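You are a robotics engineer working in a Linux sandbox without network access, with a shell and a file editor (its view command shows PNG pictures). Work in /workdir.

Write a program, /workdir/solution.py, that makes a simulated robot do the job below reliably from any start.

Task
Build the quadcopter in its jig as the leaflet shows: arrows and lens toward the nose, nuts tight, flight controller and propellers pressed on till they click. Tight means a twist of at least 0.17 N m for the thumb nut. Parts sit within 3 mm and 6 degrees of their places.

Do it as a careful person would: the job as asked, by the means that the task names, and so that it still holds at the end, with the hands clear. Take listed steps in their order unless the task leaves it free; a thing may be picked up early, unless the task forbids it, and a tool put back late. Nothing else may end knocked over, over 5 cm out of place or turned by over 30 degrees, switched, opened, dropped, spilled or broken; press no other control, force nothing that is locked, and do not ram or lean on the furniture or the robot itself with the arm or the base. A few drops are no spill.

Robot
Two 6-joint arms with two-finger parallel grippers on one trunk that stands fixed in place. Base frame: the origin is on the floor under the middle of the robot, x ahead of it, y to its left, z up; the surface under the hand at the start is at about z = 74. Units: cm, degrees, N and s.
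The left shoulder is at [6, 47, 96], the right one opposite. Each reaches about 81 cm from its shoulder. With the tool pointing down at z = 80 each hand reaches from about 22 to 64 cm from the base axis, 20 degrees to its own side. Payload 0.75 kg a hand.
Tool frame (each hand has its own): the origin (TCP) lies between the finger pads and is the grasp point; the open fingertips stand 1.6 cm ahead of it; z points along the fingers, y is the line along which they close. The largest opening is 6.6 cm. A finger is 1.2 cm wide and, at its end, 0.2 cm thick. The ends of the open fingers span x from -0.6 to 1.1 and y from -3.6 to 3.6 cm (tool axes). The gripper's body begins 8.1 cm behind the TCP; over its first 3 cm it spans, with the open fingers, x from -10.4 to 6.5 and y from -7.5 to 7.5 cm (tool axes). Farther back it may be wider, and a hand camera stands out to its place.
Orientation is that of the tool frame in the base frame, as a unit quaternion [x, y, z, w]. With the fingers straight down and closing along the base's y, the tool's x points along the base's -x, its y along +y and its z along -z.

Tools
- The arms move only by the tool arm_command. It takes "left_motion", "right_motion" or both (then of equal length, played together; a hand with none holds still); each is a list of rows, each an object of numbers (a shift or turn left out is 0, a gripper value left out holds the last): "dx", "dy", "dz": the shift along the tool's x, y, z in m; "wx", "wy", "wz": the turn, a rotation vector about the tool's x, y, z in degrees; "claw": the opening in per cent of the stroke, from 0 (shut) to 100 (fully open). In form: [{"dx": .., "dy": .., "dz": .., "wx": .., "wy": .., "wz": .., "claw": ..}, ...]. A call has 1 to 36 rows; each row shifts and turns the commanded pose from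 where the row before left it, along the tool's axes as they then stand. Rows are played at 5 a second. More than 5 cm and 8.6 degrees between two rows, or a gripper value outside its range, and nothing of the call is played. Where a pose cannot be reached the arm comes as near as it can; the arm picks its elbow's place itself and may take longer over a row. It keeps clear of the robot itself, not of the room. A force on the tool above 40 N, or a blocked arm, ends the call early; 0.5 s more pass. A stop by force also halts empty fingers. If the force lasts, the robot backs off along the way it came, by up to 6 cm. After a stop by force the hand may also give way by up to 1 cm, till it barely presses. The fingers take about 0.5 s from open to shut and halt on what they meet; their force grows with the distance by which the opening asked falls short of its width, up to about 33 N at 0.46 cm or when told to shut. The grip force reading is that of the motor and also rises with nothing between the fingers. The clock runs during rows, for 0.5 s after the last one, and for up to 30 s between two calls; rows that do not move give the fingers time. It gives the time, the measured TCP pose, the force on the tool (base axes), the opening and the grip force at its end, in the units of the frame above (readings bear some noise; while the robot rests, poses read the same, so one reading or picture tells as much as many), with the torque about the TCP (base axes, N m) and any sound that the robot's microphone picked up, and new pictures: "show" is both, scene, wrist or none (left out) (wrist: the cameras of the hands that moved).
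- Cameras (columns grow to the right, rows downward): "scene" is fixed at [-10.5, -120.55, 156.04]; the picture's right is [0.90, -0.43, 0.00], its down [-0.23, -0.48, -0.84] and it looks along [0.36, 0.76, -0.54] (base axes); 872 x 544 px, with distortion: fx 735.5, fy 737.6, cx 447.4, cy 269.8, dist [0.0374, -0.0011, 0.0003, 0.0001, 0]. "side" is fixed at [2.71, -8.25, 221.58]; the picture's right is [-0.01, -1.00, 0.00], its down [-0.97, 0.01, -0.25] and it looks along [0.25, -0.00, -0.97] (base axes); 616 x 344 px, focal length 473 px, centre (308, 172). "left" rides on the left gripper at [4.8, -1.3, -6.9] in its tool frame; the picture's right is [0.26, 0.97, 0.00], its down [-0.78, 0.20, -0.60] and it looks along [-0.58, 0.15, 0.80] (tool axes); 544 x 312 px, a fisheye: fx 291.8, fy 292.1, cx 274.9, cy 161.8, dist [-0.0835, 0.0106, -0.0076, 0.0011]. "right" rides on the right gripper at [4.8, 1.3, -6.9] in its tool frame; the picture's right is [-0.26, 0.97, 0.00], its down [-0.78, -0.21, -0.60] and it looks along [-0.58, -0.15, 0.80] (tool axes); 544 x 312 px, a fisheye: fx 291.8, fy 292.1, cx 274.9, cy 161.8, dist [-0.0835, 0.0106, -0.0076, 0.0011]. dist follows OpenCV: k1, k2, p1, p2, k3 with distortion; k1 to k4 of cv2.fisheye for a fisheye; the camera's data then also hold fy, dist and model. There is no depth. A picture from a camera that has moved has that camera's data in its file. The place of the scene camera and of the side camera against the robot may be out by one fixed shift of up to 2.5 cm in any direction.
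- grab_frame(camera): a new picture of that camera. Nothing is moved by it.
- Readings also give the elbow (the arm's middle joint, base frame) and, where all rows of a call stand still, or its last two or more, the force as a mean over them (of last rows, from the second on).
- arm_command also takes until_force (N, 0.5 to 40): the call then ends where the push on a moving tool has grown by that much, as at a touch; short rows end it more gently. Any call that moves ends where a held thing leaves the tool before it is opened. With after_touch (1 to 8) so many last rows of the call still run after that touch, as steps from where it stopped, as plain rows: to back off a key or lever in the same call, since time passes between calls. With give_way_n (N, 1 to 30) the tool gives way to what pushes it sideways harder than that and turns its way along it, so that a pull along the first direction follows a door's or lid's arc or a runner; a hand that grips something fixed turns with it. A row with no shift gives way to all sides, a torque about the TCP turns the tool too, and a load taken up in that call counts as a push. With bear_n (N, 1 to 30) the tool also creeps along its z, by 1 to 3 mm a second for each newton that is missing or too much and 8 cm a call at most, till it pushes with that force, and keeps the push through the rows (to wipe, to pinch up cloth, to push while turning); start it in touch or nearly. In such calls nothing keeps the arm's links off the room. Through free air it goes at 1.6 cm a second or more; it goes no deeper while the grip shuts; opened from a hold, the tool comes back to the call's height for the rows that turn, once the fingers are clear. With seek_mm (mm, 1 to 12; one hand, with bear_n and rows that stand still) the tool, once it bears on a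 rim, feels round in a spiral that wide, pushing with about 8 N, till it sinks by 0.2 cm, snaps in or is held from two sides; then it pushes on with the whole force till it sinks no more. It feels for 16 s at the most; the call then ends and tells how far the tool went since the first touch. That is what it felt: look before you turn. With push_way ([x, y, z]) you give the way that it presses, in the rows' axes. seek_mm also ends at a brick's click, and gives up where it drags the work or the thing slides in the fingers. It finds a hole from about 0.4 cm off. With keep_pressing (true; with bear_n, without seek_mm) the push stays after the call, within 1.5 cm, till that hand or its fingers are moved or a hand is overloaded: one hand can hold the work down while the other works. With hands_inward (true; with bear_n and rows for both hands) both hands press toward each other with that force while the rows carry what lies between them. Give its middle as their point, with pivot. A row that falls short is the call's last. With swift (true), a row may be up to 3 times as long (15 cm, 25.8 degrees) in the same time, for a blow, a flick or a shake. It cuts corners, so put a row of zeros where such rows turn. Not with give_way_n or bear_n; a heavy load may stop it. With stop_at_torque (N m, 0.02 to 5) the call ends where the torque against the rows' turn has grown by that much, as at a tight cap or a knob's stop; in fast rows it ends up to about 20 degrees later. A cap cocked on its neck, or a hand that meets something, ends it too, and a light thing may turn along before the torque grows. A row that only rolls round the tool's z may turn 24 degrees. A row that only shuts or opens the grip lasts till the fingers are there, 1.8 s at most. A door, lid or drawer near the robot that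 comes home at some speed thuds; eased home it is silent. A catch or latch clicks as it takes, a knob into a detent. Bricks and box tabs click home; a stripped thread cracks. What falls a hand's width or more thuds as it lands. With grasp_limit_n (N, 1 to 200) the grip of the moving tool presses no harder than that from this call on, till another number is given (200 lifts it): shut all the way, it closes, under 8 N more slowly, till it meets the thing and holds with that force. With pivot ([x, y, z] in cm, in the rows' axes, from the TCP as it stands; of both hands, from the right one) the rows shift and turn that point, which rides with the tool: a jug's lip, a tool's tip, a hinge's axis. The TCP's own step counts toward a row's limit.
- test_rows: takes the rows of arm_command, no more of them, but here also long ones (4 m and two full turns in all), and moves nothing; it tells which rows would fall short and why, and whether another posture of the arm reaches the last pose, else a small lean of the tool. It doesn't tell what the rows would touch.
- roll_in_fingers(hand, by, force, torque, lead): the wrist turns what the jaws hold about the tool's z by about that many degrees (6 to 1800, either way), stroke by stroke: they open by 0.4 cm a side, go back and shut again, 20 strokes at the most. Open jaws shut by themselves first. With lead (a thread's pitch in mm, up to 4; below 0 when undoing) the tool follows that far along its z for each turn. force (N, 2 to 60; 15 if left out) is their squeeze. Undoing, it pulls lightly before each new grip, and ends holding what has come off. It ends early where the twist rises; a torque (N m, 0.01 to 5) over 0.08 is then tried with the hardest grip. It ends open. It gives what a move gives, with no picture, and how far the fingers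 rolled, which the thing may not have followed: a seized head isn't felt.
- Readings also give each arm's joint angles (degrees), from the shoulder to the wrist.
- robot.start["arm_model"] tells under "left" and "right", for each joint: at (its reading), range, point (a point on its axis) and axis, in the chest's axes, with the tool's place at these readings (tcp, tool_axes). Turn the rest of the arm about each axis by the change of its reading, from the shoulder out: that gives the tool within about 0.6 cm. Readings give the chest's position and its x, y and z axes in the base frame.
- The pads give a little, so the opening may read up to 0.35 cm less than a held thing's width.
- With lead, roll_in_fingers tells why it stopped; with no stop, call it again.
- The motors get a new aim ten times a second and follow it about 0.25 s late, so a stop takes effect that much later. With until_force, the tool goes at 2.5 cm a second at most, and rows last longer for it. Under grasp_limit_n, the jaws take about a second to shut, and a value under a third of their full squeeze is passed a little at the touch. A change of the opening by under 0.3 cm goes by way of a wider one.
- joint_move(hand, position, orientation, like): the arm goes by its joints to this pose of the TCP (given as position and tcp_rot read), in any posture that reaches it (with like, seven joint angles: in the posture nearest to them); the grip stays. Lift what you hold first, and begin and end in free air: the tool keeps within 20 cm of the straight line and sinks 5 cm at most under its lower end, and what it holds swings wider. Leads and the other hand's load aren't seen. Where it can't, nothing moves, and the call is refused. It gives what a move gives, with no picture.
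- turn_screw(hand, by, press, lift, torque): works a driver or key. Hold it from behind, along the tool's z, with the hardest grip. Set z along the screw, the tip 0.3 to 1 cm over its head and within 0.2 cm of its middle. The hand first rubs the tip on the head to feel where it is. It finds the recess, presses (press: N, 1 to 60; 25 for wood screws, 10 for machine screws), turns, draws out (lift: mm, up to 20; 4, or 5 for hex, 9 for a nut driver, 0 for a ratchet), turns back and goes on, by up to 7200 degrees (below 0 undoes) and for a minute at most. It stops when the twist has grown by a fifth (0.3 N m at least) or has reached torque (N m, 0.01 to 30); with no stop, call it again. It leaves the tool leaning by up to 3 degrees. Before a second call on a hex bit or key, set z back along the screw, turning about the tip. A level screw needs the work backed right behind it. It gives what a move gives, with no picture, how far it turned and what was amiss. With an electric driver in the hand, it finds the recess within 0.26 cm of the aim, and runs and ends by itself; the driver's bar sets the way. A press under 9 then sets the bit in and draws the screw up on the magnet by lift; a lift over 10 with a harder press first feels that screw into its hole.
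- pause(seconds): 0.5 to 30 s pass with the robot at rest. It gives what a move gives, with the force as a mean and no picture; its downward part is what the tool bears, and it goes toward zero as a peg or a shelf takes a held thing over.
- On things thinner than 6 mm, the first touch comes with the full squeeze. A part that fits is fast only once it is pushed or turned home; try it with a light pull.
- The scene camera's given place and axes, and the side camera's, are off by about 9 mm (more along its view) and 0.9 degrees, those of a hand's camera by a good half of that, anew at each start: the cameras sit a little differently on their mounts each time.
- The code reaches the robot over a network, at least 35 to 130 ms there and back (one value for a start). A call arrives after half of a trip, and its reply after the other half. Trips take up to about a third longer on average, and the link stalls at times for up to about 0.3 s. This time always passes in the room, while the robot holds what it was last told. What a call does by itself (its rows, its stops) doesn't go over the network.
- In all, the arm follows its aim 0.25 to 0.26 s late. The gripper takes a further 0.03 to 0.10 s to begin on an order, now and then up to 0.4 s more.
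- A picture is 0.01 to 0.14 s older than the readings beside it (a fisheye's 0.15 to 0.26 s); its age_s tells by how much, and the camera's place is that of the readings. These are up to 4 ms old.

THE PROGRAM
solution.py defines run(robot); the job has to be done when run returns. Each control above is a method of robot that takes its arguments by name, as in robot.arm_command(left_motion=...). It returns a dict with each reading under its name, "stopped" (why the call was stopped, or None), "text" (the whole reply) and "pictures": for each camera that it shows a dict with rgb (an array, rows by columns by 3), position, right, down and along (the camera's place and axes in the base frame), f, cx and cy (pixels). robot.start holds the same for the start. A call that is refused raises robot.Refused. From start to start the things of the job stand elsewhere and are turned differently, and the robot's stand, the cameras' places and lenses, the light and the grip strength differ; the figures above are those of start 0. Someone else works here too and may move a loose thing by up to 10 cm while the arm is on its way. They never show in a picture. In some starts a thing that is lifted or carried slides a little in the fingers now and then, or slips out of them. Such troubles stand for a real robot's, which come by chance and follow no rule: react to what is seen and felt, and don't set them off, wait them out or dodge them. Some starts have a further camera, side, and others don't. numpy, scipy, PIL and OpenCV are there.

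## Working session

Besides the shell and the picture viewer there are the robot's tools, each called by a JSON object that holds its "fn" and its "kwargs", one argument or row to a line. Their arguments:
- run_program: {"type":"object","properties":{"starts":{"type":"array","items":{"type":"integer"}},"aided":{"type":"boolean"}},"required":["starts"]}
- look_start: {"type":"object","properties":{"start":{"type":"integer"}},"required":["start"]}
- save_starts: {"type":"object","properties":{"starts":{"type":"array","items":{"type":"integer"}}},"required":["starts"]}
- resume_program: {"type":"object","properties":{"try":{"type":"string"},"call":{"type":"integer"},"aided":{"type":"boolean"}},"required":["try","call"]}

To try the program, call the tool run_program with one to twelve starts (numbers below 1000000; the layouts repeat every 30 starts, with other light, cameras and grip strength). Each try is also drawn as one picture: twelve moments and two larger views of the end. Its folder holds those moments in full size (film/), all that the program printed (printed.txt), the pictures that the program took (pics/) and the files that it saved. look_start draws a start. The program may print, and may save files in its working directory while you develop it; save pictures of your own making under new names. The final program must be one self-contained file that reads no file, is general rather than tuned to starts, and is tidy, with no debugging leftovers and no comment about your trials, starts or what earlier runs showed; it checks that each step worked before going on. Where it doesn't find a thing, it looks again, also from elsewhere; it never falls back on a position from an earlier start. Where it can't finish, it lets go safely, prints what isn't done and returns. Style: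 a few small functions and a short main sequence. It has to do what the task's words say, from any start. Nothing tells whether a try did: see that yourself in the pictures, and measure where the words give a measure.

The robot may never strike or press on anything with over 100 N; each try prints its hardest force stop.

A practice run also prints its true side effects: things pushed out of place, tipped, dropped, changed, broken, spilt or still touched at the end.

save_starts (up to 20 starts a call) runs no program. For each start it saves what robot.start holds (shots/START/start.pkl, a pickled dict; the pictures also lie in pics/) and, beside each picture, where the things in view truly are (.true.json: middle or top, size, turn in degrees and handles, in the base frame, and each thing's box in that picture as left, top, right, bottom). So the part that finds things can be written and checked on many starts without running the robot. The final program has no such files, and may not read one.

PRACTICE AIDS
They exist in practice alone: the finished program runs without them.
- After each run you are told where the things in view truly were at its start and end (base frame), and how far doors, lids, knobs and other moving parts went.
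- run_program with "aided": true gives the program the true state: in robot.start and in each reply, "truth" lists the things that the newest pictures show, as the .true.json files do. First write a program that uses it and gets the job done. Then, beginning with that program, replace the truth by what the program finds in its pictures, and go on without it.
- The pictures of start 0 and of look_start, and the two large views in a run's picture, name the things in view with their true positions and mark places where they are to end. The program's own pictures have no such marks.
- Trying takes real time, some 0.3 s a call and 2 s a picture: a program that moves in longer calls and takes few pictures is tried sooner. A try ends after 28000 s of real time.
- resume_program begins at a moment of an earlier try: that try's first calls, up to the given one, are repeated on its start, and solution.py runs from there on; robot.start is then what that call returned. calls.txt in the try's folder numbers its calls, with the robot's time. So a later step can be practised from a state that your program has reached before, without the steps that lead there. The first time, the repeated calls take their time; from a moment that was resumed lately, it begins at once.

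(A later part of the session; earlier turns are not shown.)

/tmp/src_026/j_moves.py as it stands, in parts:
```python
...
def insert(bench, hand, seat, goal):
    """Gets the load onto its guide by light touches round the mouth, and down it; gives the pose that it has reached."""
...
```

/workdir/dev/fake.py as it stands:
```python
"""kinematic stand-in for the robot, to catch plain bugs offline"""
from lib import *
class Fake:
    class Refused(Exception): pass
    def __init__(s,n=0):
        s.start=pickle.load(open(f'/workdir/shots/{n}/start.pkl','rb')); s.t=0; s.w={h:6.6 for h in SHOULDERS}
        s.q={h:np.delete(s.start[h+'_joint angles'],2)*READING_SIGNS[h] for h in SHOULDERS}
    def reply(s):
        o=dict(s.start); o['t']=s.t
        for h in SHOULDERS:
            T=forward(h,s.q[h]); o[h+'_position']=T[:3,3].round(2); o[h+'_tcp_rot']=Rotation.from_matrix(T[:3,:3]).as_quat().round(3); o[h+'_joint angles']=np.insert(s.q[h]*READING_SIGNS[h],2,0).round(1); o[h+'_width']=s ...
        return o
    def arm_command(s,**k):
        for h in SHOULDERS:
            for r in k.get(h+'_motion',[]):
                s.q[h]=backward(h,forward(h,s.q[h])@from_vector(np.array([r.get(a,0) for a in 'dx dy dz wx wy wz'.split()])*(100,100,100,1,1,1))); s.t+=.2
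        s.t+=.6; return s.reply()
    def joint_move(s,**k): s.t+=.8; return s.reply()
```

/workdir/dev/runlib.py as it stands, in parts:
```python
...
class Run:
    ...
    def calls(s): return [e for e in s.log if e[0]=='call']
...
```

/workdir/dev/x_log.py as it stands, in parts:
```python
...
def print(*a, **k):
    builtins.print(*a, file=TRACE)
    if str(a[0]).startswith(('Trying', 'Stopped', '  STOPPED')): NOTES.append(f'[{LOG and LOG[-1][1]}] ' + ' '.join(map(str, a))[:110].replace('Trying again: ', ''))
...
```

```bash
cd /workdir; cat src/i_grips.py src/k_job.py
```

```text
# ---------------------------------------------------------------- choosing a grip

class Hold:
    """Where the fingers may take a part: between which heights, how wide it is there, and from which sides.

    Only a fine hold will do for mounting it.
    """

    def __init__(self, tip, top, width, azimuths, x=0.0, slides=(0,), leans=(0,), cost=0.0, fine=True):
        self.tip, self.top, self.width, self.x, self.cost, self.fine = tip, top, width, x, cost, fine
        self.ways = list(itertools.product(azimuths, TILTS, leans, slides))

    def tool(self, azimuth, tilt, lean, slide):
        """The tool's pose in the part's frame."""
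        R = rot('x', lean) @ rot('y', 180 - tilt)
        lowest = min((R @ (x, y, FINGERTIP))[2] for x in (-0.08, 0.88) for y in (-self.width / 2, self.width / 2))
        pad = R @ (PAD_MIDDLE, 0, FINGERTIP - (self.top - self.tip) / 2)
        return flat(self.x, 0, 0, azimuth) @ pose((slide - pad[0], -pad[1], self.tip - lowest), R)


FINGERTIP, PAD_MIDDLE = 1.65, 0.28
ALL_ROUND, ACROSS, ASKEW = range(0, 360, 15), (0, 180), (15, -15, 28, -28, 165, -165, 152, -152)
LEANS = (9, -9, 16, -16, 23, -23)
TILTS = (0, 7, -7, 13, -13, 19, -19, 24, -24, 29, -29, 34, -34, 39, -39, 43, 46)
ON_TABLE = dict(arm=pose((0, 0, 0.3), rot('y', -6.75)))
HOLDS = dict(
    arm=[Hold(0.05, 0.5, 1.4, ACROSS, x=0.3), Hold(0.05, 0.5, 1.4, ACROSS, x=-1.1, cost=2),
         Hold(0.7, 2.27, 2.74, ALL_ROUND, x=MOTOR, fine=False)],
    board=[Hold(0.38, 1.15, 3.7, ACROSS, slides=(0, 0.9, -0.9)), Hold(0.38, 1.15, 3.7, (90, 270), cost=2)],
    controller=[Hold(0.25, 1.2, 3.6, (0, 90, 180, 270), slides=(0, 0.8, -0.8))],
    camera=[Hold(1.45, 2.8, 2.4, ACROSS), Hold(1.2, 2.8, 2.4, ACROSS, leans=LEANS, cost=3, fine=False)],
    spacer=[Hold(1.4, 2.6, 1.28, ALL_ROUND)],
    plate=[Hold(0.38, 1.17, 2.48, ALL_ROUND)],
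    nut=[Hold(0.42, 1.6, 2.16, ALL_ROUND)],
    propeller=[Hold(0.25, 1.33, 1.58, ACROSS), Hold(0.88, 1.33, 1.58, ACROSS, cost=4, fine=False),
               Hold(0.25, 1.33, 1.58, ACROSS, leans=LEANS, cost=3, fine=False),
               Hold(0.25, 1.33, 1.58, ASKEW, leans=(0, 12, -12, 23, -23), cost=6, fine=False),
               Hold(0.25, 1.33, 1.58, (42, -42, 138, -138), leans=(12, -12, 23, -23), cost=16, fine=False)])


class Grip:
    """A hand's hold on a part; tool is the tool's pose in the part's frame."""

    def __init__(self, hand, tool, width, cost=0.0, fine=False):
        self.hand, self.tool, self.width, self.cost, self.fine = hand, tool, width, cost, fine


def grips_of(bench, kind):
    """All grips on a kind of part. After a setback chance has a say in their cost, so that another one is tried."""
    return [Grip(hand, hold.tool(azimuth, tilt, lean, slide), hold.width,
                 hold.cost + abs(tilt) / 6 + abs(lean) / 3 + abs(slide) + bench.random.uniform(0, 3 * bench.setbacks), hold.fine)
            for hand in bench.hands for hold in HOLDS[kind] for azimuth, tilt, lean, slide in hold.ways]


def finger_room(tool, width, bodies):
    """The room beside a part of this width for each finger; 0 where the hand doesn't fit."""
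    if clearance(move(tool, BODY), bodies, 1.0) < 0.9:
        return 0.0
    for gap in (1.0, 0.7, 0.45, 0.25):
        points = [move(lifted(tool, 0.15 + up), gripper_points(width + 2 * way)[:len(FINGERS)] + (shift, 0, 0))
                  for up, way, shift in ((0, gap, gap / 3), (0, gap, -gap / 3), (0, 0, 0), (1, gap, 0))]
        if clearance(np.concatenate(points), bodies, 0.3) > 0.02:
            return gap
    return 0.0


class Holding:
    """What each grip costs with a part at each of some poses, given as (cost, pose), and lifted off them."""

    def __init__(self, grips, places, lift, bodies, usable=True):
        self.grips, self.poses, self.bodies = grips, np.array([T for _, T in places]), bodies
        self.costs, self.checked, self.rooms = np.full((len(places), len(grips)), np.inf), set(), {}
        for hand in {grip.hand for grip in grips}:
            own = np.flatnonzero(np.array([grip.hand is hand for grip in grips]) & usable)
            for batch in np.array_split(own, len(own) * len(places) // 30000 + 1) if len(own) else ():
                tools = self.poses[:, None] @ np.array([grips[k].tool for k in batch])
                self.costs[:, batch] = np.maximum(hand.strain(tools), hand.strain(lifted(tools, lift)))
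        self.costs += np.array([cost for cost, _ in places])[:, None] + [grip.cost / 2 for grip in grips]

    @property
    def least(self):
        return self.costs.min(0)

    def cheapest(self):
        while not self.final(self.least.argmin()):
            pass
        return self.least.min()

    def final(self, k, place=None):
        """Whether a grip's cost allows for the room around the part yet; from now on it does."""
        place = self.costs[:, k].argmin() if place is None else place
        if (place, k) in self.checked:
            return True
        tool, width = self.poses[place] @ self.grips[k].tool, self.grips[k].width
        key = width, (tool + 1e-6).round(2).tobytes()
        if key not in self.rooms:
            self.rooms[key] = finger_room(tool, width, self.bodies)
        self.costs[place, k] += 3 * (1 - self.rooms[key]) ** 2 if self.rooms[key] else np.inf
        self.checked.add((place, k))
        return False


def plan_direct(sources, targets):
    """The cheapest way from one of the sources to one of the targets: cost, both their numbers, grip and goal."""
    while True:
        starts, ends = (np.array([holding.least for holding in holdings]) for holdings in (sources, targets))
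        totals = starts.min(0) + ends.min(0)
        k = totals.argmin()
        i, j = starts[:, k].argmin(), ends[:, k].argmin()
        if totals[k] == np.inf or (sources[i].final(k) and targets[j].final(k)):
            return totals[k], i, j, sources[i].grips[k], targets[j].poses[targets[j].costs[:, k].argmin()]


def plan_relay(source, target, spots, bodies):
    """The cheapest spot to set a part down on for a new grip: cost, the first grip and that spot."""
    legs = []
    for end in (source, target):
        usable = np.flatnonzero(end.least < np.inf)
        if not len(usable) or not spots:
            return np.inf, None, None
        legs.append((end, usable, Holding([end.grips[k] for k in usable], spots, 4, bodies)))
    while True:
        costs = [middle.costs + end.least[usable] for end, usable, middle in legs]
        totals = costs[0].min(1) + costs[1].min(1)
        spot = totals.argmin()
        chosen = [cost[spot].argmin() for cost in costs]
        if totals[spot] == np.inf or all(end.final(usable[k]) and middle.final(k, spot) for (end, usable, middle), k in zip(legs, chosen)):
            return totals[spot], legs[0][2].grips[chosen[0]], spots[spot][1]


def free_spots(bench, thing, bodies):
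    """Poses on the bare table or the jig's board with room for a part, as (cost, pose)."""
    ground = np.max([plan_of(*body)[0] for body in bodies], axis=0)
    inside = cv2.erode(bench.bare.astype(np.uint8), np.ones((9, 9))) > 0
    rest, spots = ON_TABLE.get(thing.kind, np.eye(4)), []
    outline = move(rest, surface(thing.model, 0.6))
    for level in (0, BOARD):
        room = cv2.distanceTransform((inside & (abs(ground - level) < 0.02)).astype(np.uint8), cv2.DIST_L2, 3) * CELL
        places = cell_centres()[::10, ::10][room[::10, ::10] > 1.2]
        places = places[norm(places - bench.jig.T[:2, 3], axis=1) < 38]
        for yaw in range(0, 360, 15 if len(KINDS[thing.kind].yaws) > 1 else 60):
            least = room[cells_of(places[:, None] + (outline @ rot('z', yaw).T)[:, :2])].min(1)
            spots += [(0.3 * max(3 - near, 0) ** 2 + level + norm(place - bench.jig.T[:2, 3]) / 40,
                       flat(*place, TABLE + level, yaw) @ rest) for place, near in zip(places, least) if near > 0.7]
    return spots


# ---------------------------------------------------------------- the places of the parts

class Seat:
    """A part's place in the jig. The part meets its guide at entry above that, and slides travel down it."""

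    def __init__(self, name, x, y, z, yaw=0, entry=None, travel=None, turns=(0,), carrier=None):
        self.name, self.T, self.turns, self.carrier = name, flat(x, y, z, yaw), turns, carrier
        self.entry = entry or POST_TOP - z
        self.travel = travel or self.entry

    def goals(self, jig):
        unlike_leaflet = 9 if 'propeller' in self.name else 0
        return [(unlike_leaflet * (turn % 180 > 0), jig @ self.T @ flat(0, 0, 0, turn)) for turn in self.turns]


# In the leaflet's order. A part that sits on a carrier clicks onto it.
STEPS = [
    [Seat('silver arm' if a == b else 'orange arm', POST * a, POST * b, DECK, np.degrees(np.arctan2(b, a))) for a, b in CORNERS],
    [Seat('power board', 0, 0, DECK + 0.5)],
    [Seat('flight controller', 0, 0, DECK + 1.65, entry=0.4, carrier='board')],
    [Seat('camera', -5.215, 0, DECK, entry=1.0)],
    [Seat('spacer', POST * a, POST * b, DECK + 0.75, turns=ALL_ROUND) for a, b in CORNERS],
    [Seat('top plate', 0, 0, DECK + 3.35, turns=(0, 90, 180, 270))],
    [Seat('nut', POST * a, POST * b, DECK + 3.6, travel=0.24, turns=ALL_ROUND) for a, b in CORNERS],
    [Seat('white propeller' if a == b else 'orange propeller', 9 * a, 9 * b, DECK + 2.48, -45 * a * b, entry=1.05, travel=0.95,
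          turns=ALL_ROUND, carrier='arm') for a, b in CORNERS]]
SEATS = [seat for step in STEPS for seat in step]


# ---------------------------------------------------------------- the job

def loose(bench, name=None):
    return [thing for thing in bench.things if not (thing.fixed or thing.mounted) and name in (None, thing.name)]


def taking(bench, grips, thing, coming=()):
    return Holding(grips, [(0, thing.T)], 3, [*bench.bodies(thing), *coming])


def seating(bench, grips, seat):
    return Holding(grips, seat.goals(bench.jig.T), seat.entry + 1.5, bench.bodies(*loose(bench)), [grip.fine for grip in grips])


def relay(bench, thing, seats, coming=()):
    """Moves a part to a free spot from which it can go straight to one of some seats; tells whether there is one."""
    grips, bodies = grips_of(bench, thing.kind), [*bench.bodies(thing), *coming]
    source, spots = taking(bench, grips, thing), free_spots(bench, thing, bodies)
    for seat in (seat for seat in seats if seat.name == thing.name):
        cost, grip, spot = plan_relay(source, seating(bench, grips, seat), spots, bodies)
        if cost < np.inf:
            print('  relay', thing.name, thing.T[:2, 3].round(1), round(cost, 1), grip.hand.side, round(tilt_of(grip.tool)), to_vector(spot).round(1))  #D
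            pick(bench, thing, grip)
            set_down(bench, grip.hand, spot)
            return True
    return False


def bring_out(bench):
    """Moves a part that the growing quadcopter would hem in; tells whether there was one."""
    coming = [(MODELS[seat.name], bench.jig.T @ seat.T) for seat in SEATS]
    for thing in (thing for thing in loose(bench) if thing.kind != 'arm'):
        grips = grips_of(bench, thing.kind)
        now, later = taking(bench, grips, thing).cheapest(), taking(bench, grips, thing, coming).cheapest()
        if later > max(now + 1, 5) and relay(bench, thing, SEATS, coming):
            return True
    return False


def in_the_way(bench, thing, grip, goal):
    """The loose parts that a part, or the hand on it, would meet at its goal."""
    points = np.r_[move(goal, surface(thing.model, 0.7)), move(goal @ grip.tool, gripper_points(grip.width + 1))]
    return [other for other in loose(bench) if other is not thing and clearance(points, [other.body], 1, 0) < 0.5]


def advance(bench, seats):
    """Makes the next move toward filling some seats."""
    for nut, seat in itertools.product(loose(bench, 'nut'), seats):
        if seat.name == 'nut' and norm((nut.T - lifted(bench.jig.T @ seat.T, THREAD / 2))[:3, 3]) < 0.6:
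            return screw_down(bench, nut, seat, bench.jig.T @ seat.T)
    if not bench.filled and bring_out(bench):
        return
    grips, plans = grips_of(bench, seats[0].name.split()[-1]), []
    for name in dict.fromkeys(seat.name for seat in seats if loose(bench, seat.name)):
        things, own = loose(bench, name), [seat for seat in seats if seat.name == name]
        cost, i, j, grip, goal = plan_direct([taking(bench, grips, thing) for thing in things],
                                             [seating(bench, grips, seat) for seat in own])
        plans.append((cost, things[i], own[j], grip, goal))
    if not plans:
        raise Mishap(f'no {seats[0].name} is to be seen')
    cost, thing, seat, grip, goal = min(plans, key=lambda plan: plan[0])
    if cost == np.inf:
        if not any(relay(bench, thing, seats) for thing in loose(bench) if thing.name in {seat.name for seat in seats}):
            raise Mishap(f'no way was found to bring a {seat.name} to its place')
        return
    if any(relay(bench, other, SEATS, [(thing.model, goal)]) for other in in_the_way(bench, thing, grip, goal)):
        return
    print('  mount', thing.name, thing.T[:2, 3].round(1), round(cost, 1), grip.hand.side, round(tilt_of(grip.tool)), to_vector(inv(bench.jig.T) @ goal).round(1))  #D
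    pick(bench, thing, grip)
    mount(bench, grip.hand, seat, goal)


def put_aside(bench, hand):
    """Sets the load down on the handiest free spot, or else where it came from."""
    thing = hand.load
    draw_up(bench, hand)
    bodies = bench.bodies(thing)
    spots = Holding([Grip(hand, inv(hand.held), hand.width)], [*free_spots(bench, thing, bodies), (20, thing.source)], 4, bodies)
    set_down(bench, hand, spots.poses[spots.costs.argmin()] if spots.cheapest() < np.inf else thing.source)


def free_hands(bench):
    """Leaves both hands empty and above the work."""
    for hand in bench.hands:
        if hand.load:
            put_aside(bench, hand)
        elif hand.T[2, 3] < TABLE + 11:
            hand.relax()
            hand.fingers(hand.opening + 0.7)
            hand.line(lifted(hand.T, 5))


def find_again(bench, thing):
    """Looks for a lost part round its last place and on the open seats."""
    away = norm(cell_centres() - thing.middle[:2], axis=2)
    views, thing.doubt = [], np.diag(np.square([0.4, 0.4, 0.4, 5, 5, 6]))
    guesses = [Thing(thing.name, lifted(bench.jig.T @ seat.T, THREAD / 2))
               for k, seat in enumerate(SEATS) if seat.name == thing.name and k not in bench.filled]
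    scan(bench, (away < 11) & (cell_centres()[..., 0] > 24), views, 1.8)
    find(bench, views, away < 17, [thing, *guesses])


def recover(bench, seats):
    """Gets ready to go on after a mishap."""
    free_hands(bench)
    while bench.lost:
        find_again(bench, bench.lost.pop())
    if bench.setbacks % 4 == 0 or any(name == seat.name for name in missing(bench, PARTS) for seat in seats):
        survey(bench)


def fill(bench, step):
    """Fills the seats of one step of the leaflet, and gets over mishaps on the way."""
    troubled = False
    while seats := [seat for seat in step if SEATS.index(seat) not in bench.filled]:
        try:
            if troubled:
                recover(bench, seats)
            troubled = False
            checkpoint(bench, f'ready {len(bench.filled)}')  #D
            advance(bench, seats)
        except Mishap as mishap:
            print('Trying again:', mishap)
            if isinstance(mishap, Lost) and not mishap.thing.mounted:
                bench.things.remove(mishap.thing)
                bench.lost.append(mishap.thing)
            troubled, bench.setbacks = True, bench.setbacks + 1
            checkpoint(bench, f'MISHAP {mishap}')  #D
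            if bench.setbacks > 9:
                raise Unfinished(mishap) from mishap


def withdraw(bench):
    for _ in range(3):
        try:
            free_hands(bench)
            for hand in sorted(bench.hands, key=lambda hand: hand.parked):
                bench.park(hand)
            return
        except Mishap as mishap:
            print('Trying again:', mishap)


def run(robot):
    bench = Bench(robot)
    try:
        survey(bench, [view for hand in bench.hands for view in learn_arm(bench, hand)])
        for step in STEPS:
            fill(bench, step)
    except (Unfinished, Mishap) as trouble:
        print(f'Stopped, as {trouble}. Not mounted:', ', '.join(seat.name for k, seat in enumerate(SEATS) if k not in bench.filled))
    withdraw(bench)
```

```bash
cd /workdir; cat src/j_moves.py; cat dev/build.py dev/x_log.py dev/x_job.py
```

```text
# ---------------------------------------------------------------- picking up and setting down

HELD_DOUBT = np.array([0.12, 0.05, 0.12, 1.0, 2.5, 1.0])


def distance(A, B, model):
    """The most that any point of a model moves between two poses."""
    corners = model.ends[:, 0]
    return norm(move(A, corners) - move(B, corners), axis=1).max()


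def see_load(bench, hand, view, fresh=False):
    """Finds how a fresh load lies in the fingers, or whether one has slid since; gives how far it has."""
    thing, tool = hand.load, view.T @ inv(hand.camera)
    pads, fits = tool @ pose((PAD_MIDDLE, 0, 1.1)), []
    for scale, reach, handicap in ((0.01, 2, 0.2 * fresh), (1, 12, 0.1), (4, 36, 0.25)):
        fit = Fit(view, [(thing.model, tool @ hand.held)], pads, scale * HELD_DOUBT, bench.bodies(thing), reach, 2.0)
        fits.append((fit.score - handicap, fit))
        if scale == 1 and max(fits[0][1].score, fit.score) > 0.55:
            break
    merit, fit = max(fits, key=lambda item: item[0])
    print('    load', [round(f.score, 2) for _, f in fits], fit.count, to_vector(inv(pads) @ fit.T).round(2))  #D
    before = hand.held
    if merit > 0.2:
        hand.held = inv(tool) @ fit.T @ inv(pads) @ tool @ hand.held
    thing.T = tool @ hand.held
    return distance(before, hand.held, thing.model)


def see_thing(bench, hand, thing, reach):
    before = thing.T  #D
    fit = observe(thing, hand.look(), bench.bodies(thing), reach)
    print('    see', thing.name, round(fit.score, 2), fit.count, to_vector(inv(before) @ thing.T).round(2))  #D
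    return fit.score


def pick(bench, thing, grip):
    """Takes a thing with a grip, looking at it on the way in."""
    hand, planned = grip.hand, thing.T
    above = (hand.reach(lifted(backed(planned @ grip.tool, back), up)) for back, up in ((6, 0), (4, 0), (2, 2), (0, 3)))
    bench.go(hand, next((q for q in above if q is not None), None), OPEN)
    thing.doubt = KINDS[thing.kind].doubt
    if see_thing(bench, hand, thing, 24) < 0.35:
        raise Lost(thing, 'is not where it was')
    room = finger_room(thing.T @ grip.tool, grip.width, bench.bodies(thing))
    if not room or hand.reach(thing.T @ grip.tool) is None:
        raise Mishap(f'the {thing.name} needs another grip')
    hand.line(lifted(thing.T @ grip.tool, 2.0), opening=grip.width + 2 * max(room - 0.15, 0.25))
    if see_thing(bench, hand, thing, 10) < 0.35:
        raise Lost(thing, 'is not under the fingers')
    hand.close_in(thing.T @ grip.tool)
    if see_thing(bench, hand, thing, 8) < 0.3:
        raise Lost(thing, 'is not between the fingers')
    held = inv(hand.T) @ thing.T
    hand.fingers(0)
    print('    opening', hand.opening, 'held', to_vector(grip.tool @ held).round(2))  #D
    if abs(hand.opening - grip.width + 0.1) > 0.35:
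        hand.fingers(grip.width + 2 * room)
        raise Lost(thing, 'was missed')
    thing.source = thing.T
    hand.load, hand.width, hand.held = thing, grip.width, pose((0, inv(grip.tool)[1, 3] - held[1, 3], 0)) @ held
    draw_up(bench, hand)
    see_load(bench, hand, hand.look(), fresh=True)


def load_pose(hand):
    return hand.T @ hand.held


def draw_up(bench, hand):
    """Lifts the hand straight up, and its load clear of the posts."""
    x, y, z = move(inv(bench.jig.T), load_pose(hand)[:3, 3]) if hand.load else (0, 0, np.inf)
    hand.line(lifted(hand.T, max(2.5, (POST_TOP + 1 - z) * (max(abs(x), abs(y)) < 4))))


def lower(hand, goal, height):
    """Steps the load down to a height over a pose; gives how far off that it ends."""
    hand.step(lifted(goal, height) @ inv(hand.held), steady=True)
    miss = (load_pose(hand) - lifted(goal, height))[:3, 3]
    print('    lower %.2f' % height, (10 * miss).round(1), hand.reply[f'{hand.side}_contact_force'])  #D
    return miss


def descend(hand, goal, depths):
    """Lowers the load to ever greater depths under a pose for as long as it follows; gives the depth reached."""
    for depth in depths:
        lag = lower(hand, goal, -depth)[2]
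        if lag > (0.26 if depth < 1 else 0.6):
            break
    return depth - lag


def carry(bench, hand, goal, height):
    """Brings the load to a height over its goal, and looks how it lies in the fingers then."""
    for _ in range(3):
        bench.go(hand, hand.reach(lifted(goal, height) @ inv(hand.held)))
        view = hand.look()
        if see_load(bench, hand, view) < 0.5:
            break
    return view


def open_up(bench, hand, thing):
    """Takes back any push, and opens the fingers round a thing as far as there is room."""
    hand.relax()
    hand.fingers(hand.opening + 2 * np.clip(finger_room(hand.T, hand.opening, bench.bodies(thing)), 0.3, 0.55))


def let_go(bench, hand, thing):
    if hand.load:
        thing.T, hand.load = load_pose(hand), None
    thing.doubt = KINDS[thing.kind].doubt
    open_up(bench, hand, thing)
    hand.line(lifted(hand.T, 3.5))


def set_down(bench, hand, spot):
    thing = hand.load
    carry(bench, hand, spot, 2.5)
    hand.step(lifted(spot, 1.0) @ inv(hand.held))
    descend(hand, spot, (-0.2, 0.15, 0.4, 0.65))
    let_go(bench, hand, thing)
    if see_thing(bench, hand, thing, 12) < 0.35:
        raise Lost(thing, 'is not where it was put')


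# ---------------------------------------------------------------- mounting a part

PLAY = dict(board=(0.08, 0.08, 0.04, 0.3, 0.3, 1), arm=(0.12, 0.12, 0.08, 0.5, 0.4, 2))
PITCH, THREAD, NUT_WIDTH = 0.07, 0.42, HOLDS['nut'][0].width
FREE_TWIST, LEAST_TWIST = 0.08, 0.17


def see_goal(bench, view, seat, goal):
    """A goal as this picture shows it: by the jig, and by the seat's carrier, since that has some play."""
    built = [thing for thing in bench.things if thing.mounted and thing.kind not in ('arm', 'propeller')]
    fit = Fit(view, [thing.body for thing in built], bench.jig.T, (0.15, 0.15, 0.1, 0.2, 0.2, 0.3), bench.bodies(*built), 8)
    print('    jig', round(fit.score, 2), fit.count, to_vector(inv(bench.jig.T) @ fit.T).round(2))  #D
    shift = fit.T @ inv(bench.jig.T) if fit.score > 0.35 else np.eye(4)
    if seat.carrier:
        carrier = min((thing for thing in bench.things if thing.mounted and thing.kind == seat.carrier),
                      key=lambda thing: norm((thing.T - goal)[:2, 3]))
        T = shift @ carrier.T
        fit = Fit(view, [(carrier.model, T)], T, PLAY[seat.carrier], bench.bodies(carrier), 14, 2.0)
        print('    carrier', round(fit.score, 2), fit.count, to_vector(inv(T) @ fit.T).round(2))  #D
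        shift = fit.T @ inv(carrier.T) if fit.score > 0.35 else shift
    return shift @ goal


def line_up(bench, hand, seat, goal, drifts):
    """Rehearses the way down just above the guide and notes the hand's drift; gives the guide's mouth as seen."""
    mouth = lifted(see_goal(bench, carry(bench, hand, goal, seat.entry + 1.4), seat, goal), seat.entry)
    for _ in range(2):
        aim = pose(-np.mean(drifts, 0)) @ mouth
        hand.step(lifted(aim, 1.4) @ inv(hand.held))
        drifts.append(lower(hand, aim, 0.35))
        view = hand.look()
        see_load(bench, hand, view)
        mouth = lifted(see_goal(bench, view, seat, goal), seat.entry)
    return mouth


def feel_mouth(hand, mouth, drift):
    """Touches the guide beside its middle. A picture errs most along its line of sight, so the mouth is moved that way."""
    aim = pose(0.3 * unit(hand.T[:3, 1] * (1, 1, 0)) - drift) @ mouth
    hand.step(lifted(aim, 0.85) @ inv(hand.held))
    depth = descend(hand, aim, (0.35, 0.6, 0.85)) + drift[2]
    sight = (load_pose(hand) - hand.T @ hand.camera)[:3, 3]
    print('   mouth lies deeper by', round(depth, 2))  #D
    return pose(-depth * np.r_[np.clip(0.7 * sight[:2] / sight[2], -0.8, 0.8), 1]) @ mouth if depth < 0.55 else mouth


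def insert(bench, hand, seat, goal):
    """Gets the load onto its guide by light touches round the mouth, and down it; gives the pose that it has reached."""
    depths = [0.37] + [depth for depth in (0.7, 1.5, 2.5, 3.5) if depth < seat.travel - 0.1] + [seat.travel + 0.3]
    drifts = [np.zeros(3)]
    for attempt in range(48):
        if attempt % 8 == 0:
            mouth = feel_mouth(hand, line_up(bench, hand, seat, goal, drifts), np.mean(drifts, 0))
        offset = rot('z', 137.5 * attempt) @ (0.032 * attempt ** 0.5, 0, 0) - np.mean(drifts, 0) * (1, 1, 0)
        aim = pose(offset) @ mouth @ flat(0, 0, 0, 0.15 * attempt ** 0.5 * np.sin(attempt))
        hand.step(lifted(aim, 0.85) @ inv(hand.held))
        depth = descend(hand, aim, depths)
        print('   attempt', attempt, 'offset', (10 * (aim - mouth)[:2, 3]).round(1), 'depth', round(depth, 2))  #D
        if (seat.carrier and hand.clicked) or depth > max(0.13, min(0.7 * seat.travel, seat.travel - 0.15) if seat.carrier else seat.travel - 0.2):
            return lifted(aim, -seat.travel)
    raise Mishap(f'the {seat.name} does not go on')


def click_on(bench, hand, seat, goal):
    """Puts the load on its carrier and presses it ever harder till it clicks."""
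    hand.sounds = ''
    try:
        reached = insert(bench, hand, seat, goal)
        for depth in (0.6, 0.9, 1.2, 1.6, 2.0):
            if not hand.clicked:
                lower(hand, reached, -depth)
    except Mishap:
        if not hand.clicked:
            raise
    if not hand.clicked:
        raise Mishap(f'the {seat.name} does not click')


def longest_arc(bench, hand, nut, seated, tool):
    """The longest run of yaws through which a hand can turn a nut clockwise, with the tool at this pose to it."""
    yaws, points = np.arange(360, -360, -5), gripper_points(NUT_WIDTH + 0.7)
    tools = np.array([seated @ flat(0, 0, 0, yaw) @ tool for yaw in yaws])
    free = np.minimum(hand.margins(tools), hand.margins(lifted(tools, 2.5))).min(-1) > 3
    for k in np.flatnonzero(free[:72]):
        free[k::72] = clearance(move(tools[k], points), bench.bodies(nut), 0.3) > 0.1
    yaws = max(np.split(yaws, np.flatnonzero(~(free[1:] & free[:-1])) + 1), key=len)
    return yaws[len(yaws) // 16::3][:19] if len(yaws) > 1 else np.zeros(1)


def turn(hand, axis, tool, yaws):
    """Turns what the fingers hold through some yaws, following its thread; gives the twist at the end."""
    hand.follow(backward(hand.side, np.array([axis @ flat(0, 0, PITCH * yaw / 360, yaw) @ tool for yaw in yaws])), swift=True)
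    way = hand.T[:3, 2]
    return np.dot(hand.reply[f'{hand.side}_wrist_torque'], way) / way[2]


def start_nut(bench, hand, seat, goal):
    """Puts a nut on its post and turns it till its thread has caught."""
    yaws = longest_arc(bench, hand, hand.load, goal, inv(hand.held))
    goal = goal @ flat(0, 0, 0, yaws[0])
    insert(bench, hand, seat, goal)
    nut, axis = hand.load, lifted(flat(*load_pose(hand)[:3, 3], yaw_of(goal)), -0.2)
    nut.T, hand.load = lifted(goal, THREAD), None
    turn(hand, axis, inv(hand.held), yaws - yaws[0])
    let_go(bench, hand, nut)


def take_nut(bench, hand, nut, seated, tool):
    """Grips a nut on its post with the tool at this pose to its seat; gives the nut's pose."""
    bench.go(hand, hand.reach(lifted(seated @ tool, 2.3)), NUT_WIDTH + 1)
    nut.T, nut.doubt = flat(*nut.T[:3, 3], yaw_of(seated)), np.diag(np.square([0.1, 0.1, 0.05, 0.1, 0.1, 0.01]))
    if see_thing(bench, hand, nut, 14) < 0.3:
        raise Lost(nut, 'has come off its post')
    axis = flat(*nut.T[:2, 3], max(nut.T[2, 3], seated[2, 3]), yaw_of(seated))
    hand.close_in(axis @ tool, 0.2)
    hand.fingers(0)
    return axis


def tighten(bench, nut, seated):
    """Screws a nut down stroke by stroke, till the twist has twice been high enough above that of its free run."""
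    ways = [(hand, tool, longest_arc(bench, hand, nut, seated, tool))
            for hand in bench.hands for tool in (HOLDS['nut'][0].tool(0, tilt, 0, 0) for tilt in TILTS if abs(tilt) < 40)]
    hand, tool, yaws = max(ways, key=lambda way: np.log(len(way[2])) - tilt_of(way[1]) / 35)
    if len(yaws) < 3:
        raise Unfinished('a nut is out of reach')
    twists, stroke = [FREE_TWIST] * 4, yaws[0] - yaws[-1]
    print('   strokes', hand.side, round(tilt_of(tool)), stroke)  #D
    for _ in range(9 * 360 // stroke):
        axis, slips = take_nut(bench, hand, nut, seated, flat(0, 0, 0, yaws[0]) @ tool), 0
        n = len(twists)  #D
        for piece in np.array_split(yaws[1:], (len(yaws) + 1) // 3):
            twists.append(turn(hand, lifted(axis, -0.1 - PITCH * yaws[0] / 360), tool, piece))
            rises = twists - np.minimum(np.median(twists), FREE_TWIST + 0.04)
            tight, slips = (rises > LEAST_TWIST + 0.01).sum() > 1, slips + (slips > 0 or rises[-1] > 0.12)
            if tight or slips > 2 or hand.opening < NUT_WIDTH - 0.3:
                break
        print('    stroke z %.2f' % (nut.T[2, 3] - seated[2, 3]), np.round(twists[n:], 2), hand.opening)  #D
        open_up(bench, hand, nut)
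        hand.step(lifted(hand.T, 1.8))
        if tight:
            return hand
        nut.T = lifted(nut.T, max(-PITCH * stroke / 360, seated[2, 3] - nut.T[2, 3]))
    raise Lost(nut, 'does not come tight')


def check_seat(bench, hand, thing, seat, goal):
    """Makes sure by a picture that a part sits in its place."""
    view = hand.look()
    thing.T = seen = see_goal(bench, view, seat, goal)
    thing.doubt = np.diag(np.square([0.15, 0.15, 0.15, 1.5, 1.5, 3]))
    fit = observe(thing, view, bench.bodies(thing))
    off = to_vector(inv(seen) @ thing.T)
    print('   check', thing.name, round(fit.score, 2), fit.count, off.round(2))  #D
    if seat.carrier: return  #D
    if fit.score < 0.3 or norm(off[:3]) > 0.45 or norm(off[3:5]) > 6:
        raise Lost(thing, 'does not sit in its place')


def note_done(bench, thing, seat, goal):
    thing.T, thing.mounted, bench.setbacks = goal, True, 0
    bench.filled.append(SEATS.index(seat))


def screw_down(bench, nut, seat, goal):
    check_seat(bench, tighten(bench, nut, goal), nut, seat, goal)
    note_done(bench, nut, seat, goal)


def mount(bench, hand, seat, goal):
    """Fits the load to its seat."""
    thing = hand.load
    checkpoint(bench, 'picked ' + thing.name)  #D
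    if thing.kind == 'nut':
        start_nut(bench, hand, seat, goal)
        screw_down(bench, thing, seat, goal)
    elif seat.carrier:
        click_on(bench, hand, seat, goal)
        hand.load = None
        note_done(bench, thing, seat, goal)
        let_go(bench, hand, thing)
        check_seat(bench, hand, thing, seat, goal); thing.T = goal  #D
    else:
        insert(bench, hand, seat, goal)
        let_go(bench, hand, thing)
        check_seat(bench, hand, thing, seat, goal)
        note_done(bench, thing, seat, goal)
"""build.py [extra files] [--state file.pkl | run:label]"""
import sys,glob,pickle,zlib,base64
sys.path.insert(0,'/workdir/dev')
def source(extra=()):
    return ''.join(open(f).read() for f in sorted(glob.glob('/workdir/src/*.py')))+''.join('\n'+open(f).read() for f in extra)
if __name__=='__main__':
    a=sys.argv[1:]; st=None
    if '--state' in a:
        k=a.index('--state'); w=a[k+1]; a=a[:k]
        if w.endswith('.pkl'): st=pickle.load(open(w,'rb'))
        else:
            d,label=w.split(':'); d=sorted(glob.glob('/workdir/runs/'+d+('' if '_' in d else '_*')))[0]
            st=[s for l,s in pickle.load(open(d+'/log.pkl','rb'))['points'] if (str(s['n'])==label if label.isdigit() else label in l)][-1]
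        print('resume at call',st['n'])
    s=source(a).rstrip()+'\n'
    if st: s=s.replace('STATE = [], [], None','STATE = [], [], '+repr(base64.b64encode(zlib.compress(pickle.dumps(st)))))
    compile(s,'solution.py','exec'); open('/workdir/solution.py','w').write(s)

import pickle, time, base64, zlib, traceback
np.set_printoptions(suppress=True, linewidth=200, precision=3)
LOG, POINTS, STATE = [], [], None
import builtins, resource
NOTES, TRACE = [], open('trace.txt', 'w', buffering=1)
def print(*a, **k):
    builtins.print(*a, file=TRACE)
    if str(a[0]).startswith(('Trying', 'Stopped', '  STOPPED')): NOTES.append(f'[{LOG and LOG[-1][1]}] ' + ' '.join(map(str, a))[:110].replace('Trying again: ', ''))
def summary(robot, bench):
    builtins.print('; '.join(NOTES[:14]), f'| filled {len(bench.filled)} cpu {time.process_time():.0f} rss {resource.getrusage(0).ru_maxrss // 1000}')
class Logged:
    def __init__(s, robot):
        s.r = robot; s.start = robot.start; s.Refused = robot.Refused; s.n = 0; s.t = robot.start['t']
    def __getattr__(s, name):
        def call(**k):
            o = getattr(s.r, name)(**k); s.n += 1; s.t = o.get('t', s.t)
            LOG.append(('call', s.n, name, {a: len(b) * [0] if 'motion' in a else b for a, b in k.items()}, {a: b for a, b in o.items() if a not in ('pictures', 'text')}))
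            if o.get('stopped') and 'touch' not in o['stopped']: print('  STOPPED', s.n, name, o['stopped'][:150])
            return o
        return call
_look = Hand.look
def look(self, *a, **k):
    v = _look(self, *a, **k); v.n = self.robot.n; v.side = self.side
    LOG.append(('view', self.robot.n, self.side, dict(T=v.T, raw=v.raw, opening=self.opening, camera=self.camera, gain=v.gain, pic={a: b for a, b in self.reply['pictures'][self.side].items() if a != 'rgb'})))
    return v
Hand.look = look
_play = Hand.play
def play(self, aims, *a, **k):
    r0, a0 = self.raw, self.aim
    o = _play(self, aims, *a, **k)
    LOG.append(('play', self.robot.n, self.side, dict(raw0=r0, aim0=a0, aim=self.aim, raw=self.raw, heading=self.heading.copy(), q=self.q)))
    return o
Hand.play = play
_fit = Fit.__init__
def _name(m): return next((k for k, v in MODELS.items() if v is m), None)
def fit_init(self, view, *a, **k):
    _fit(self, view, *a, **k)
    if hasattr(view, 'n') and hasattr(self, 'last'):
        LOG.append(('fit', view.n, view.side, dict(names=[_name(m) for m, T in self.bodies], T=self.T, score=self.score, count=self.count, pixels=self.last.pixels.astype(np.float16), good=self.agreement > .4, body=self.T @ self.bodies[0][1])))
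Fit.__init__ = fit_init
def state_of(bench):
    things = list(bench.things)
    if bench.jig and bench.jig not in things: things.append(bench.jig)
    def enc(x):
        if isinstance(x, Thing):
            if x not in things: things.append(x)
            return ('@thing', things.index(x))
        if isinstance(x, Hand): return ('@hand', bench.hands.index(x))
        if isinstance(x, Model): return ('@model', _name(x))
        if isinstance(x, list): return [enc(y) for y in x]
        if isinstance(x, tuple): return tuple(enc(y) for y in x)
        if isinstance(x, dict): return {k: enc(y) for k, y in x.items()}
        return x
    d = lambda o, skip: {k: enc(v) for k, v in vars(o).items() if k not in skip}
    s = dict(bench=d(bench, ('hands', 'robot', 'views')), hands=[d(h, ('robot', 'reply')) for h in bench.hands])
    s['bench']['bare'] = ('@bits', np.packbits(bench.bare))
    s['things'] = [d(t, ()) for t in things]; s['n'] = getattr(bench.hands[0].robot, 'n', 0)
    return pickle.loads(pickle.dumps(s))
def restore(bench, s):
    things = [Thing(t['name'], t['T']) for t in s['things']]
    def dec(x):
        if isinstance(x, tuple) and len(x) == 2 and isinstance(x[0], str) and x[0][:1] == '@':
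            if x[0] == '@bits': return np.unpackbits(x[1])[:CELLS[0] * CELLS[1]].reshape(CELLS) > 0
            return things[x[1]] if x[0] == '@thing' else bench.hands[x[1]] if x[0] == '@hand' else MODELS[x[1]]
        if isinstance(x, list): return [dec(y) for y in x]
        if isinstance(x, tuple): return tuple(dec(y) for y in x)
        if isinstance(x, dict): return {k: dec(y) for k, y in x.items()}
        return x
    for o, d in [(bench, s['bench']), *zip(bench.hands, s['hands']), *zip(things, s['things'])]:
        for k, v in d.items(): setattr(o, k, dec(v))
    bench.hands[0].robot.n = s['n']
def checkpoint(bench, label):
    s = state_of(bench); POINTS.append((label, s)); print(f"[{s['n']}] t={bench.hands[0].robot.t:.0f} {label}")
    if 'MISHAP' in label: save()
def save(**more):
    pickle.dump(dict(log=LOG, points=POINTS, **more), open('log.pkl', 'wb'))
def begin(robot):
    robot = Logged(robot)
    if STATE:
        pic = dict(rgb=np.zeros((9, 9, 3), np.uint8), f=1, fy=1, cx=1, cy=1, dist=[0] * 4, right=(1, 0, 0), down=(0, 1, 0), along=(0, 0, 1), position=(0, 0, 0))
        robot.start = dict(robot.start, pictures=dict(left=pic, right=pic))
    bench = Bench(robot)
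    if STATE: restore(bench, pickle.loads(zlib.decompress(base64.b64decode(STATE))))
    return robot, bench

def run(robot):
    robot, bench = begin(robot)
    try:
        try:
            if not STATE:
                survey(bench, [view for hand in bench.hands for view in learn_arm(bench, hand)])
            elif bench.lost or any(hand.load for hand in bench.hands):
                recover(bench, [next(seat for k, seat in enumerate(SEATS) if k not in bench.filled)])
            for step in STEPS:
                fill(bench, step)
        except (Unfinished, Mishap) as trouble:
            print(f'Stopped, as {trouble}. Not mounted:', ', '.join(seat.name for k, seat in enumerate(SEATS) if k not in bench.filled))
        withdraw(bench)
    except Exception:
        traceback.print_exc(file=__import__('sys').stdout)
    finally:
        save()
        summary(robot, bench)
```

```bash
cd /workdir; cat dev/runlib.py dev/show.py dev/track.py dev/calls.py dev/sub.py; nproc; free -g
```

```text
from lib import *
import os,re,json
from fake import Fake
exec(open('/workdir/dev/x_log.py').read().split('_look = ')[0].replace("open('trace.txt', 'w', buffering=1)",'sys.stdout')); _s=open('/workdir/dev/x_log.py').read()
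exec('def _name(m): return next((k for k, v in MODELS.items() if v is m), None)\n'+_s[_s.index('def state_of'):])
class Run:
    def __init__(s,d):
        s.d=d if d.startswith('/') else sorted(glob.glob('/workdir/runs/'+d+('' if '_' in d else '_*')))[0]
        s.data=pickle.load(open(s.d+'/log.pkl','rb')); s.log=s.data['log']; s.points=s.data['points']; s.start=int(re.search(r'start(\d+)',s.d).group(1))
        fs=[f for f in glob.glob(s.d+'/pics/*.png') if re.search(r'/\d+_(left|right).png',f) and not os.path.basename(f).startswith('000_')]
        fs.sort(key=lambda f:int(os.path.basename(f).split('_')[0])); s.meta=[e for e in s.log if e[0]=='view']
        s.files=fs[len(fs)-len(s.meta):] if len(s.meta) else []
    def bench(s,k=-1):
        b=Bench(Logged(Fake(s.start%30)))
        if isinstance(k,str): k=[i for i,p in enumerate(s.points) if k in p[0]][-1]
        restore(b,s.points[k][1])
        if len(b.hands[0].errors)==19:
            for h in b.hands: h.errors=h.errors[:18]; h.sightings=[(a,T@pose((0,0,-.4)),w) for a,T,w in h.sightings]
            calibrate(b)
        return b
    def view(s,i,b=None):
        _,n,side,m=s.meta[i]; v=View(dict(m['pic'],rgb=cv2.imread(s.files[i])[...,::-1].copy()),m['gain'])
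        v.T,v.raw,v.side,v.n,v.opening,cam=m['T'],m['raw'],side,n,m['opening'],m['camera']
        if b: v.hand=h=b.hands[side=='right']; v.T=h.camera_at(v.raw); cam=h.camera
        v.cam=cam; v.tool=v.T@inv(cam); v.hide(fingers_model(round(v.opening,1)),inv(cam),3); return v
    def views(s,b=None): return [s.view(i,b) for i in range(len(s.meta))]
    def at(s,n): return int(np.argmin([abs(e[1]-n) for e in s.meta]))
    def calls(s): return [e for e in s.log if e[0]=='call']
def image(v,sc=1): return draw(v,[],sc)
NAMES={'orange motor arm':'orange arm','silver motor arm':'silver arm','nose camera':'camera','red spacer':'spacer'}
def true_things(s):
    out={}
    for f in glob.glob(f'/workdir/shots/{s%30}/pics/*.true.json'):
        for t in json.load(open(f))['things']: out[tuple(t['centre'])]=(NAMES.get(t['name'],t['name']),np.array(t['centre']),t['yaw'])
    return list(out.values())
"""show.py run first_call last_call [cols] [scale] [-p plain] [-c crop]"""
import sys; sys.path.insert(0,'/workdir/dev')
from runlib import *
a=[x for x in sys.argv[1:] if x[0]!='-']; r=Run(a[0]); lo,hi=int(a[1]),int(a[2]); cols=int(a[3]) if len(a)>3 else 3; sc=float(a[4]) if len(a)>4 else 1.15
ims=[];lab=[]
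for i,e in enumerate(r.meta):
    if not lo<=e[1]<=hi: continue
    im=cv2.resize(np.clip(cv2.imread(r.files[i])*np.float32(e[3]['gain']*np.ones(3))[::-1],0,255).astype(np.uint8),None,fx=sc,fy=sc,interpolation=cv2.INTER_CUBIC); l=f'{e[1]}{e[2][0]}'
    fits=[f[3] for f in r.log if f[0]=='fit' and f[1]==e[1]][-3:]
    for f in fits if '-p' not in sys.argv else []:
        l+=f" {f['score']:.2f}"
        for p,g in zip(f['pixels'],f['good']): cv2.circle(im,tuple(np.rint(((p+.5)*sc-.5)*16).astype(int).tolist()),11,(0,255,0) if g else (255,0,255),-1,cv2.LINE_AA,4)
    im=im[::-1,::-1]
    if '-c' in sys.argv: im=im[int(20*sc):int(290*sc),int(135*sc):int(405*sc)]
    ims.append(im.copy()); lab.append(l)
mont(ims,cols,labels=lab)
"""track.py run x y z first last [n] [half]: crops round a point in the pictures that show it"""
import sys; sys.path.insert(0,'/workdir/dev')
from runlib import *
a=sys.argv; r=Run(a[1]); P=np.array(list(map(float,a[2:5]))); lo,hi=int(a[5]),int(a[6]); n=int(a[7]) if len(a)>7 else 16; half=float(a[8]) if len(a)>8 else 3
c=[]
for i,e in enumerate(r.meta):
    if lo<=e[1]<=hi and norm(e[3]['T'][:3,3]-P)<45:
        v=r.view(i); p=v.pixels(P)
        if v.sees(p) and v.inside(p,15): c.append((i,p,norm(v.T[:3,3]-P)))
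ims=[];lab=[]
for k in np.unique(np.linspace(0,len(c)-1,n).astype(int)):
    i,p,d=c[k]; v=r.view(i); w=int(2*half*292/d)
    ims.append(cv2.resize(cv2.getRectSubPix(np.clip(v.rgb,0,255).astype(np.uint8)[...,::-1].copy(),(w,w),tuple(p.tolist())),(170,170),interpolation=cv2.INTER_CUBIC)[::-1,::-1].copy()); lab.append(str(v.n))
mont(ims,8,labels=lab)
import sys; sys.path.insert(0,'/workdir/dev')
from runlib import *
r=Run(sys.argv[1]); lo,hi=int(sys.argv[2]),int(sys.argv[3]); plays={e[1]:e for e in r.log if e[0]=='play'}
for c in r.calls():
    if lo<=c[1]<=hi:
        s=c[3].get('hand') or ('left' if 'left_motion' in c[3] else 'right'); o=c[4]
        if c[2]=='joint_move': aim=np.array(c[3]['position'])
        elif c[1] in plays: aim=forward(s,plays[c[1]][3]['aim'])[:3,3]
        else: aim=np.full(3,np.nan)
        print(c[1],c[2][:5],s[0],len(c[3].get(s+'_motion',[])),'%.1f'%o['t'],o[s+'_position'],'aim-pos',(aim-o[s+'_position']).round(2),'q6',o[s+'_joint angles'][-1],'F',o[s+'_contact_force'],'M',o[s+'_wrist_torque'],'w',o[s+'_width'],o.get('heard') or '',o['stopped'] or '')
def sub(p,*pairs):
    s=open('/workdir/'+p).read()
    for a,b in zip(pairs[::2],pairs[1::2]):
        assert a in s,a
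        s=s.replace(a,b)
    open('/workdir/'+p,'w').write(s)
def between(p,a,b,new):
    s=open('/workdir/'+p).read(); i=s.index(a); j=s.index(b,i+1) if b else len(s)
    open('/workdir/'+p,'w').write(s[:i]+new+s[j:])
2
               total        used        free      shared  buff/cache   available
Mem:               3           0           3           0           0           3
Swap:              0           0           0
```

```bash
cd /workdir; cat > /tmp/pops.py <<'E'
import sys; sys.path.insert(0,'/workdir/dev')
from runlib import *
for d in sorted(glob.glob('/workdir/runs/026_*')):
    r=Run(d)
    print(r.start, [(c[1],c[4]['heard']) for c in r.calls() if c[4].get('heard')])
E
python3 /tmp/pops.py
```

```text
31 []
32 [(506, 'snap'), (625, 'pop'), (1883, 'snap'), (1915, 'snap'), (2029, 'snap'), (2030, 'pop'), (2166, 'snap')]
33 [(432, 'snap'), (1086, 'thud')]
34 [(584, 'snap'), (725, 'pop'), (791, 'snap')]
35 []
39 [(715, 'snap')]
43 [(461, 'snap'), (1679, 'snap'), (1713, 'snap'), (1962, 'snap'), (1964, 'pop'), (2016, 'snap')]
50 [(689, 'snap'), (1923, 'snap'), (1953, 'snap'), (2005, 'snap'), (2035, 'snap')]
52 [(659, 'snap'), (2134, 'snap'), (2150, 'pop'), (2357, 'snap'), (2410, 'snap'), (2491, 'snap')]
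55 [(479, 'snap'), (1704, 'snap'), (1705, 'pop'), (1738, 'snap'), (1768, 'snap'), (1828, 'snap')]
57 [(594, 'snap'), (743, 'pop'), (2059, 'snap'), (2061, 'pop'), (2091, 'snap'), (2132, 'snap'), (2150, 'pop'), (2220, 'snap'), (2222, 'pop')]
59 [(633, 'snap'), (1797, 'snap'), (1829, 'snap'), (1919, 'snap'), (2003, 'snap')]
```

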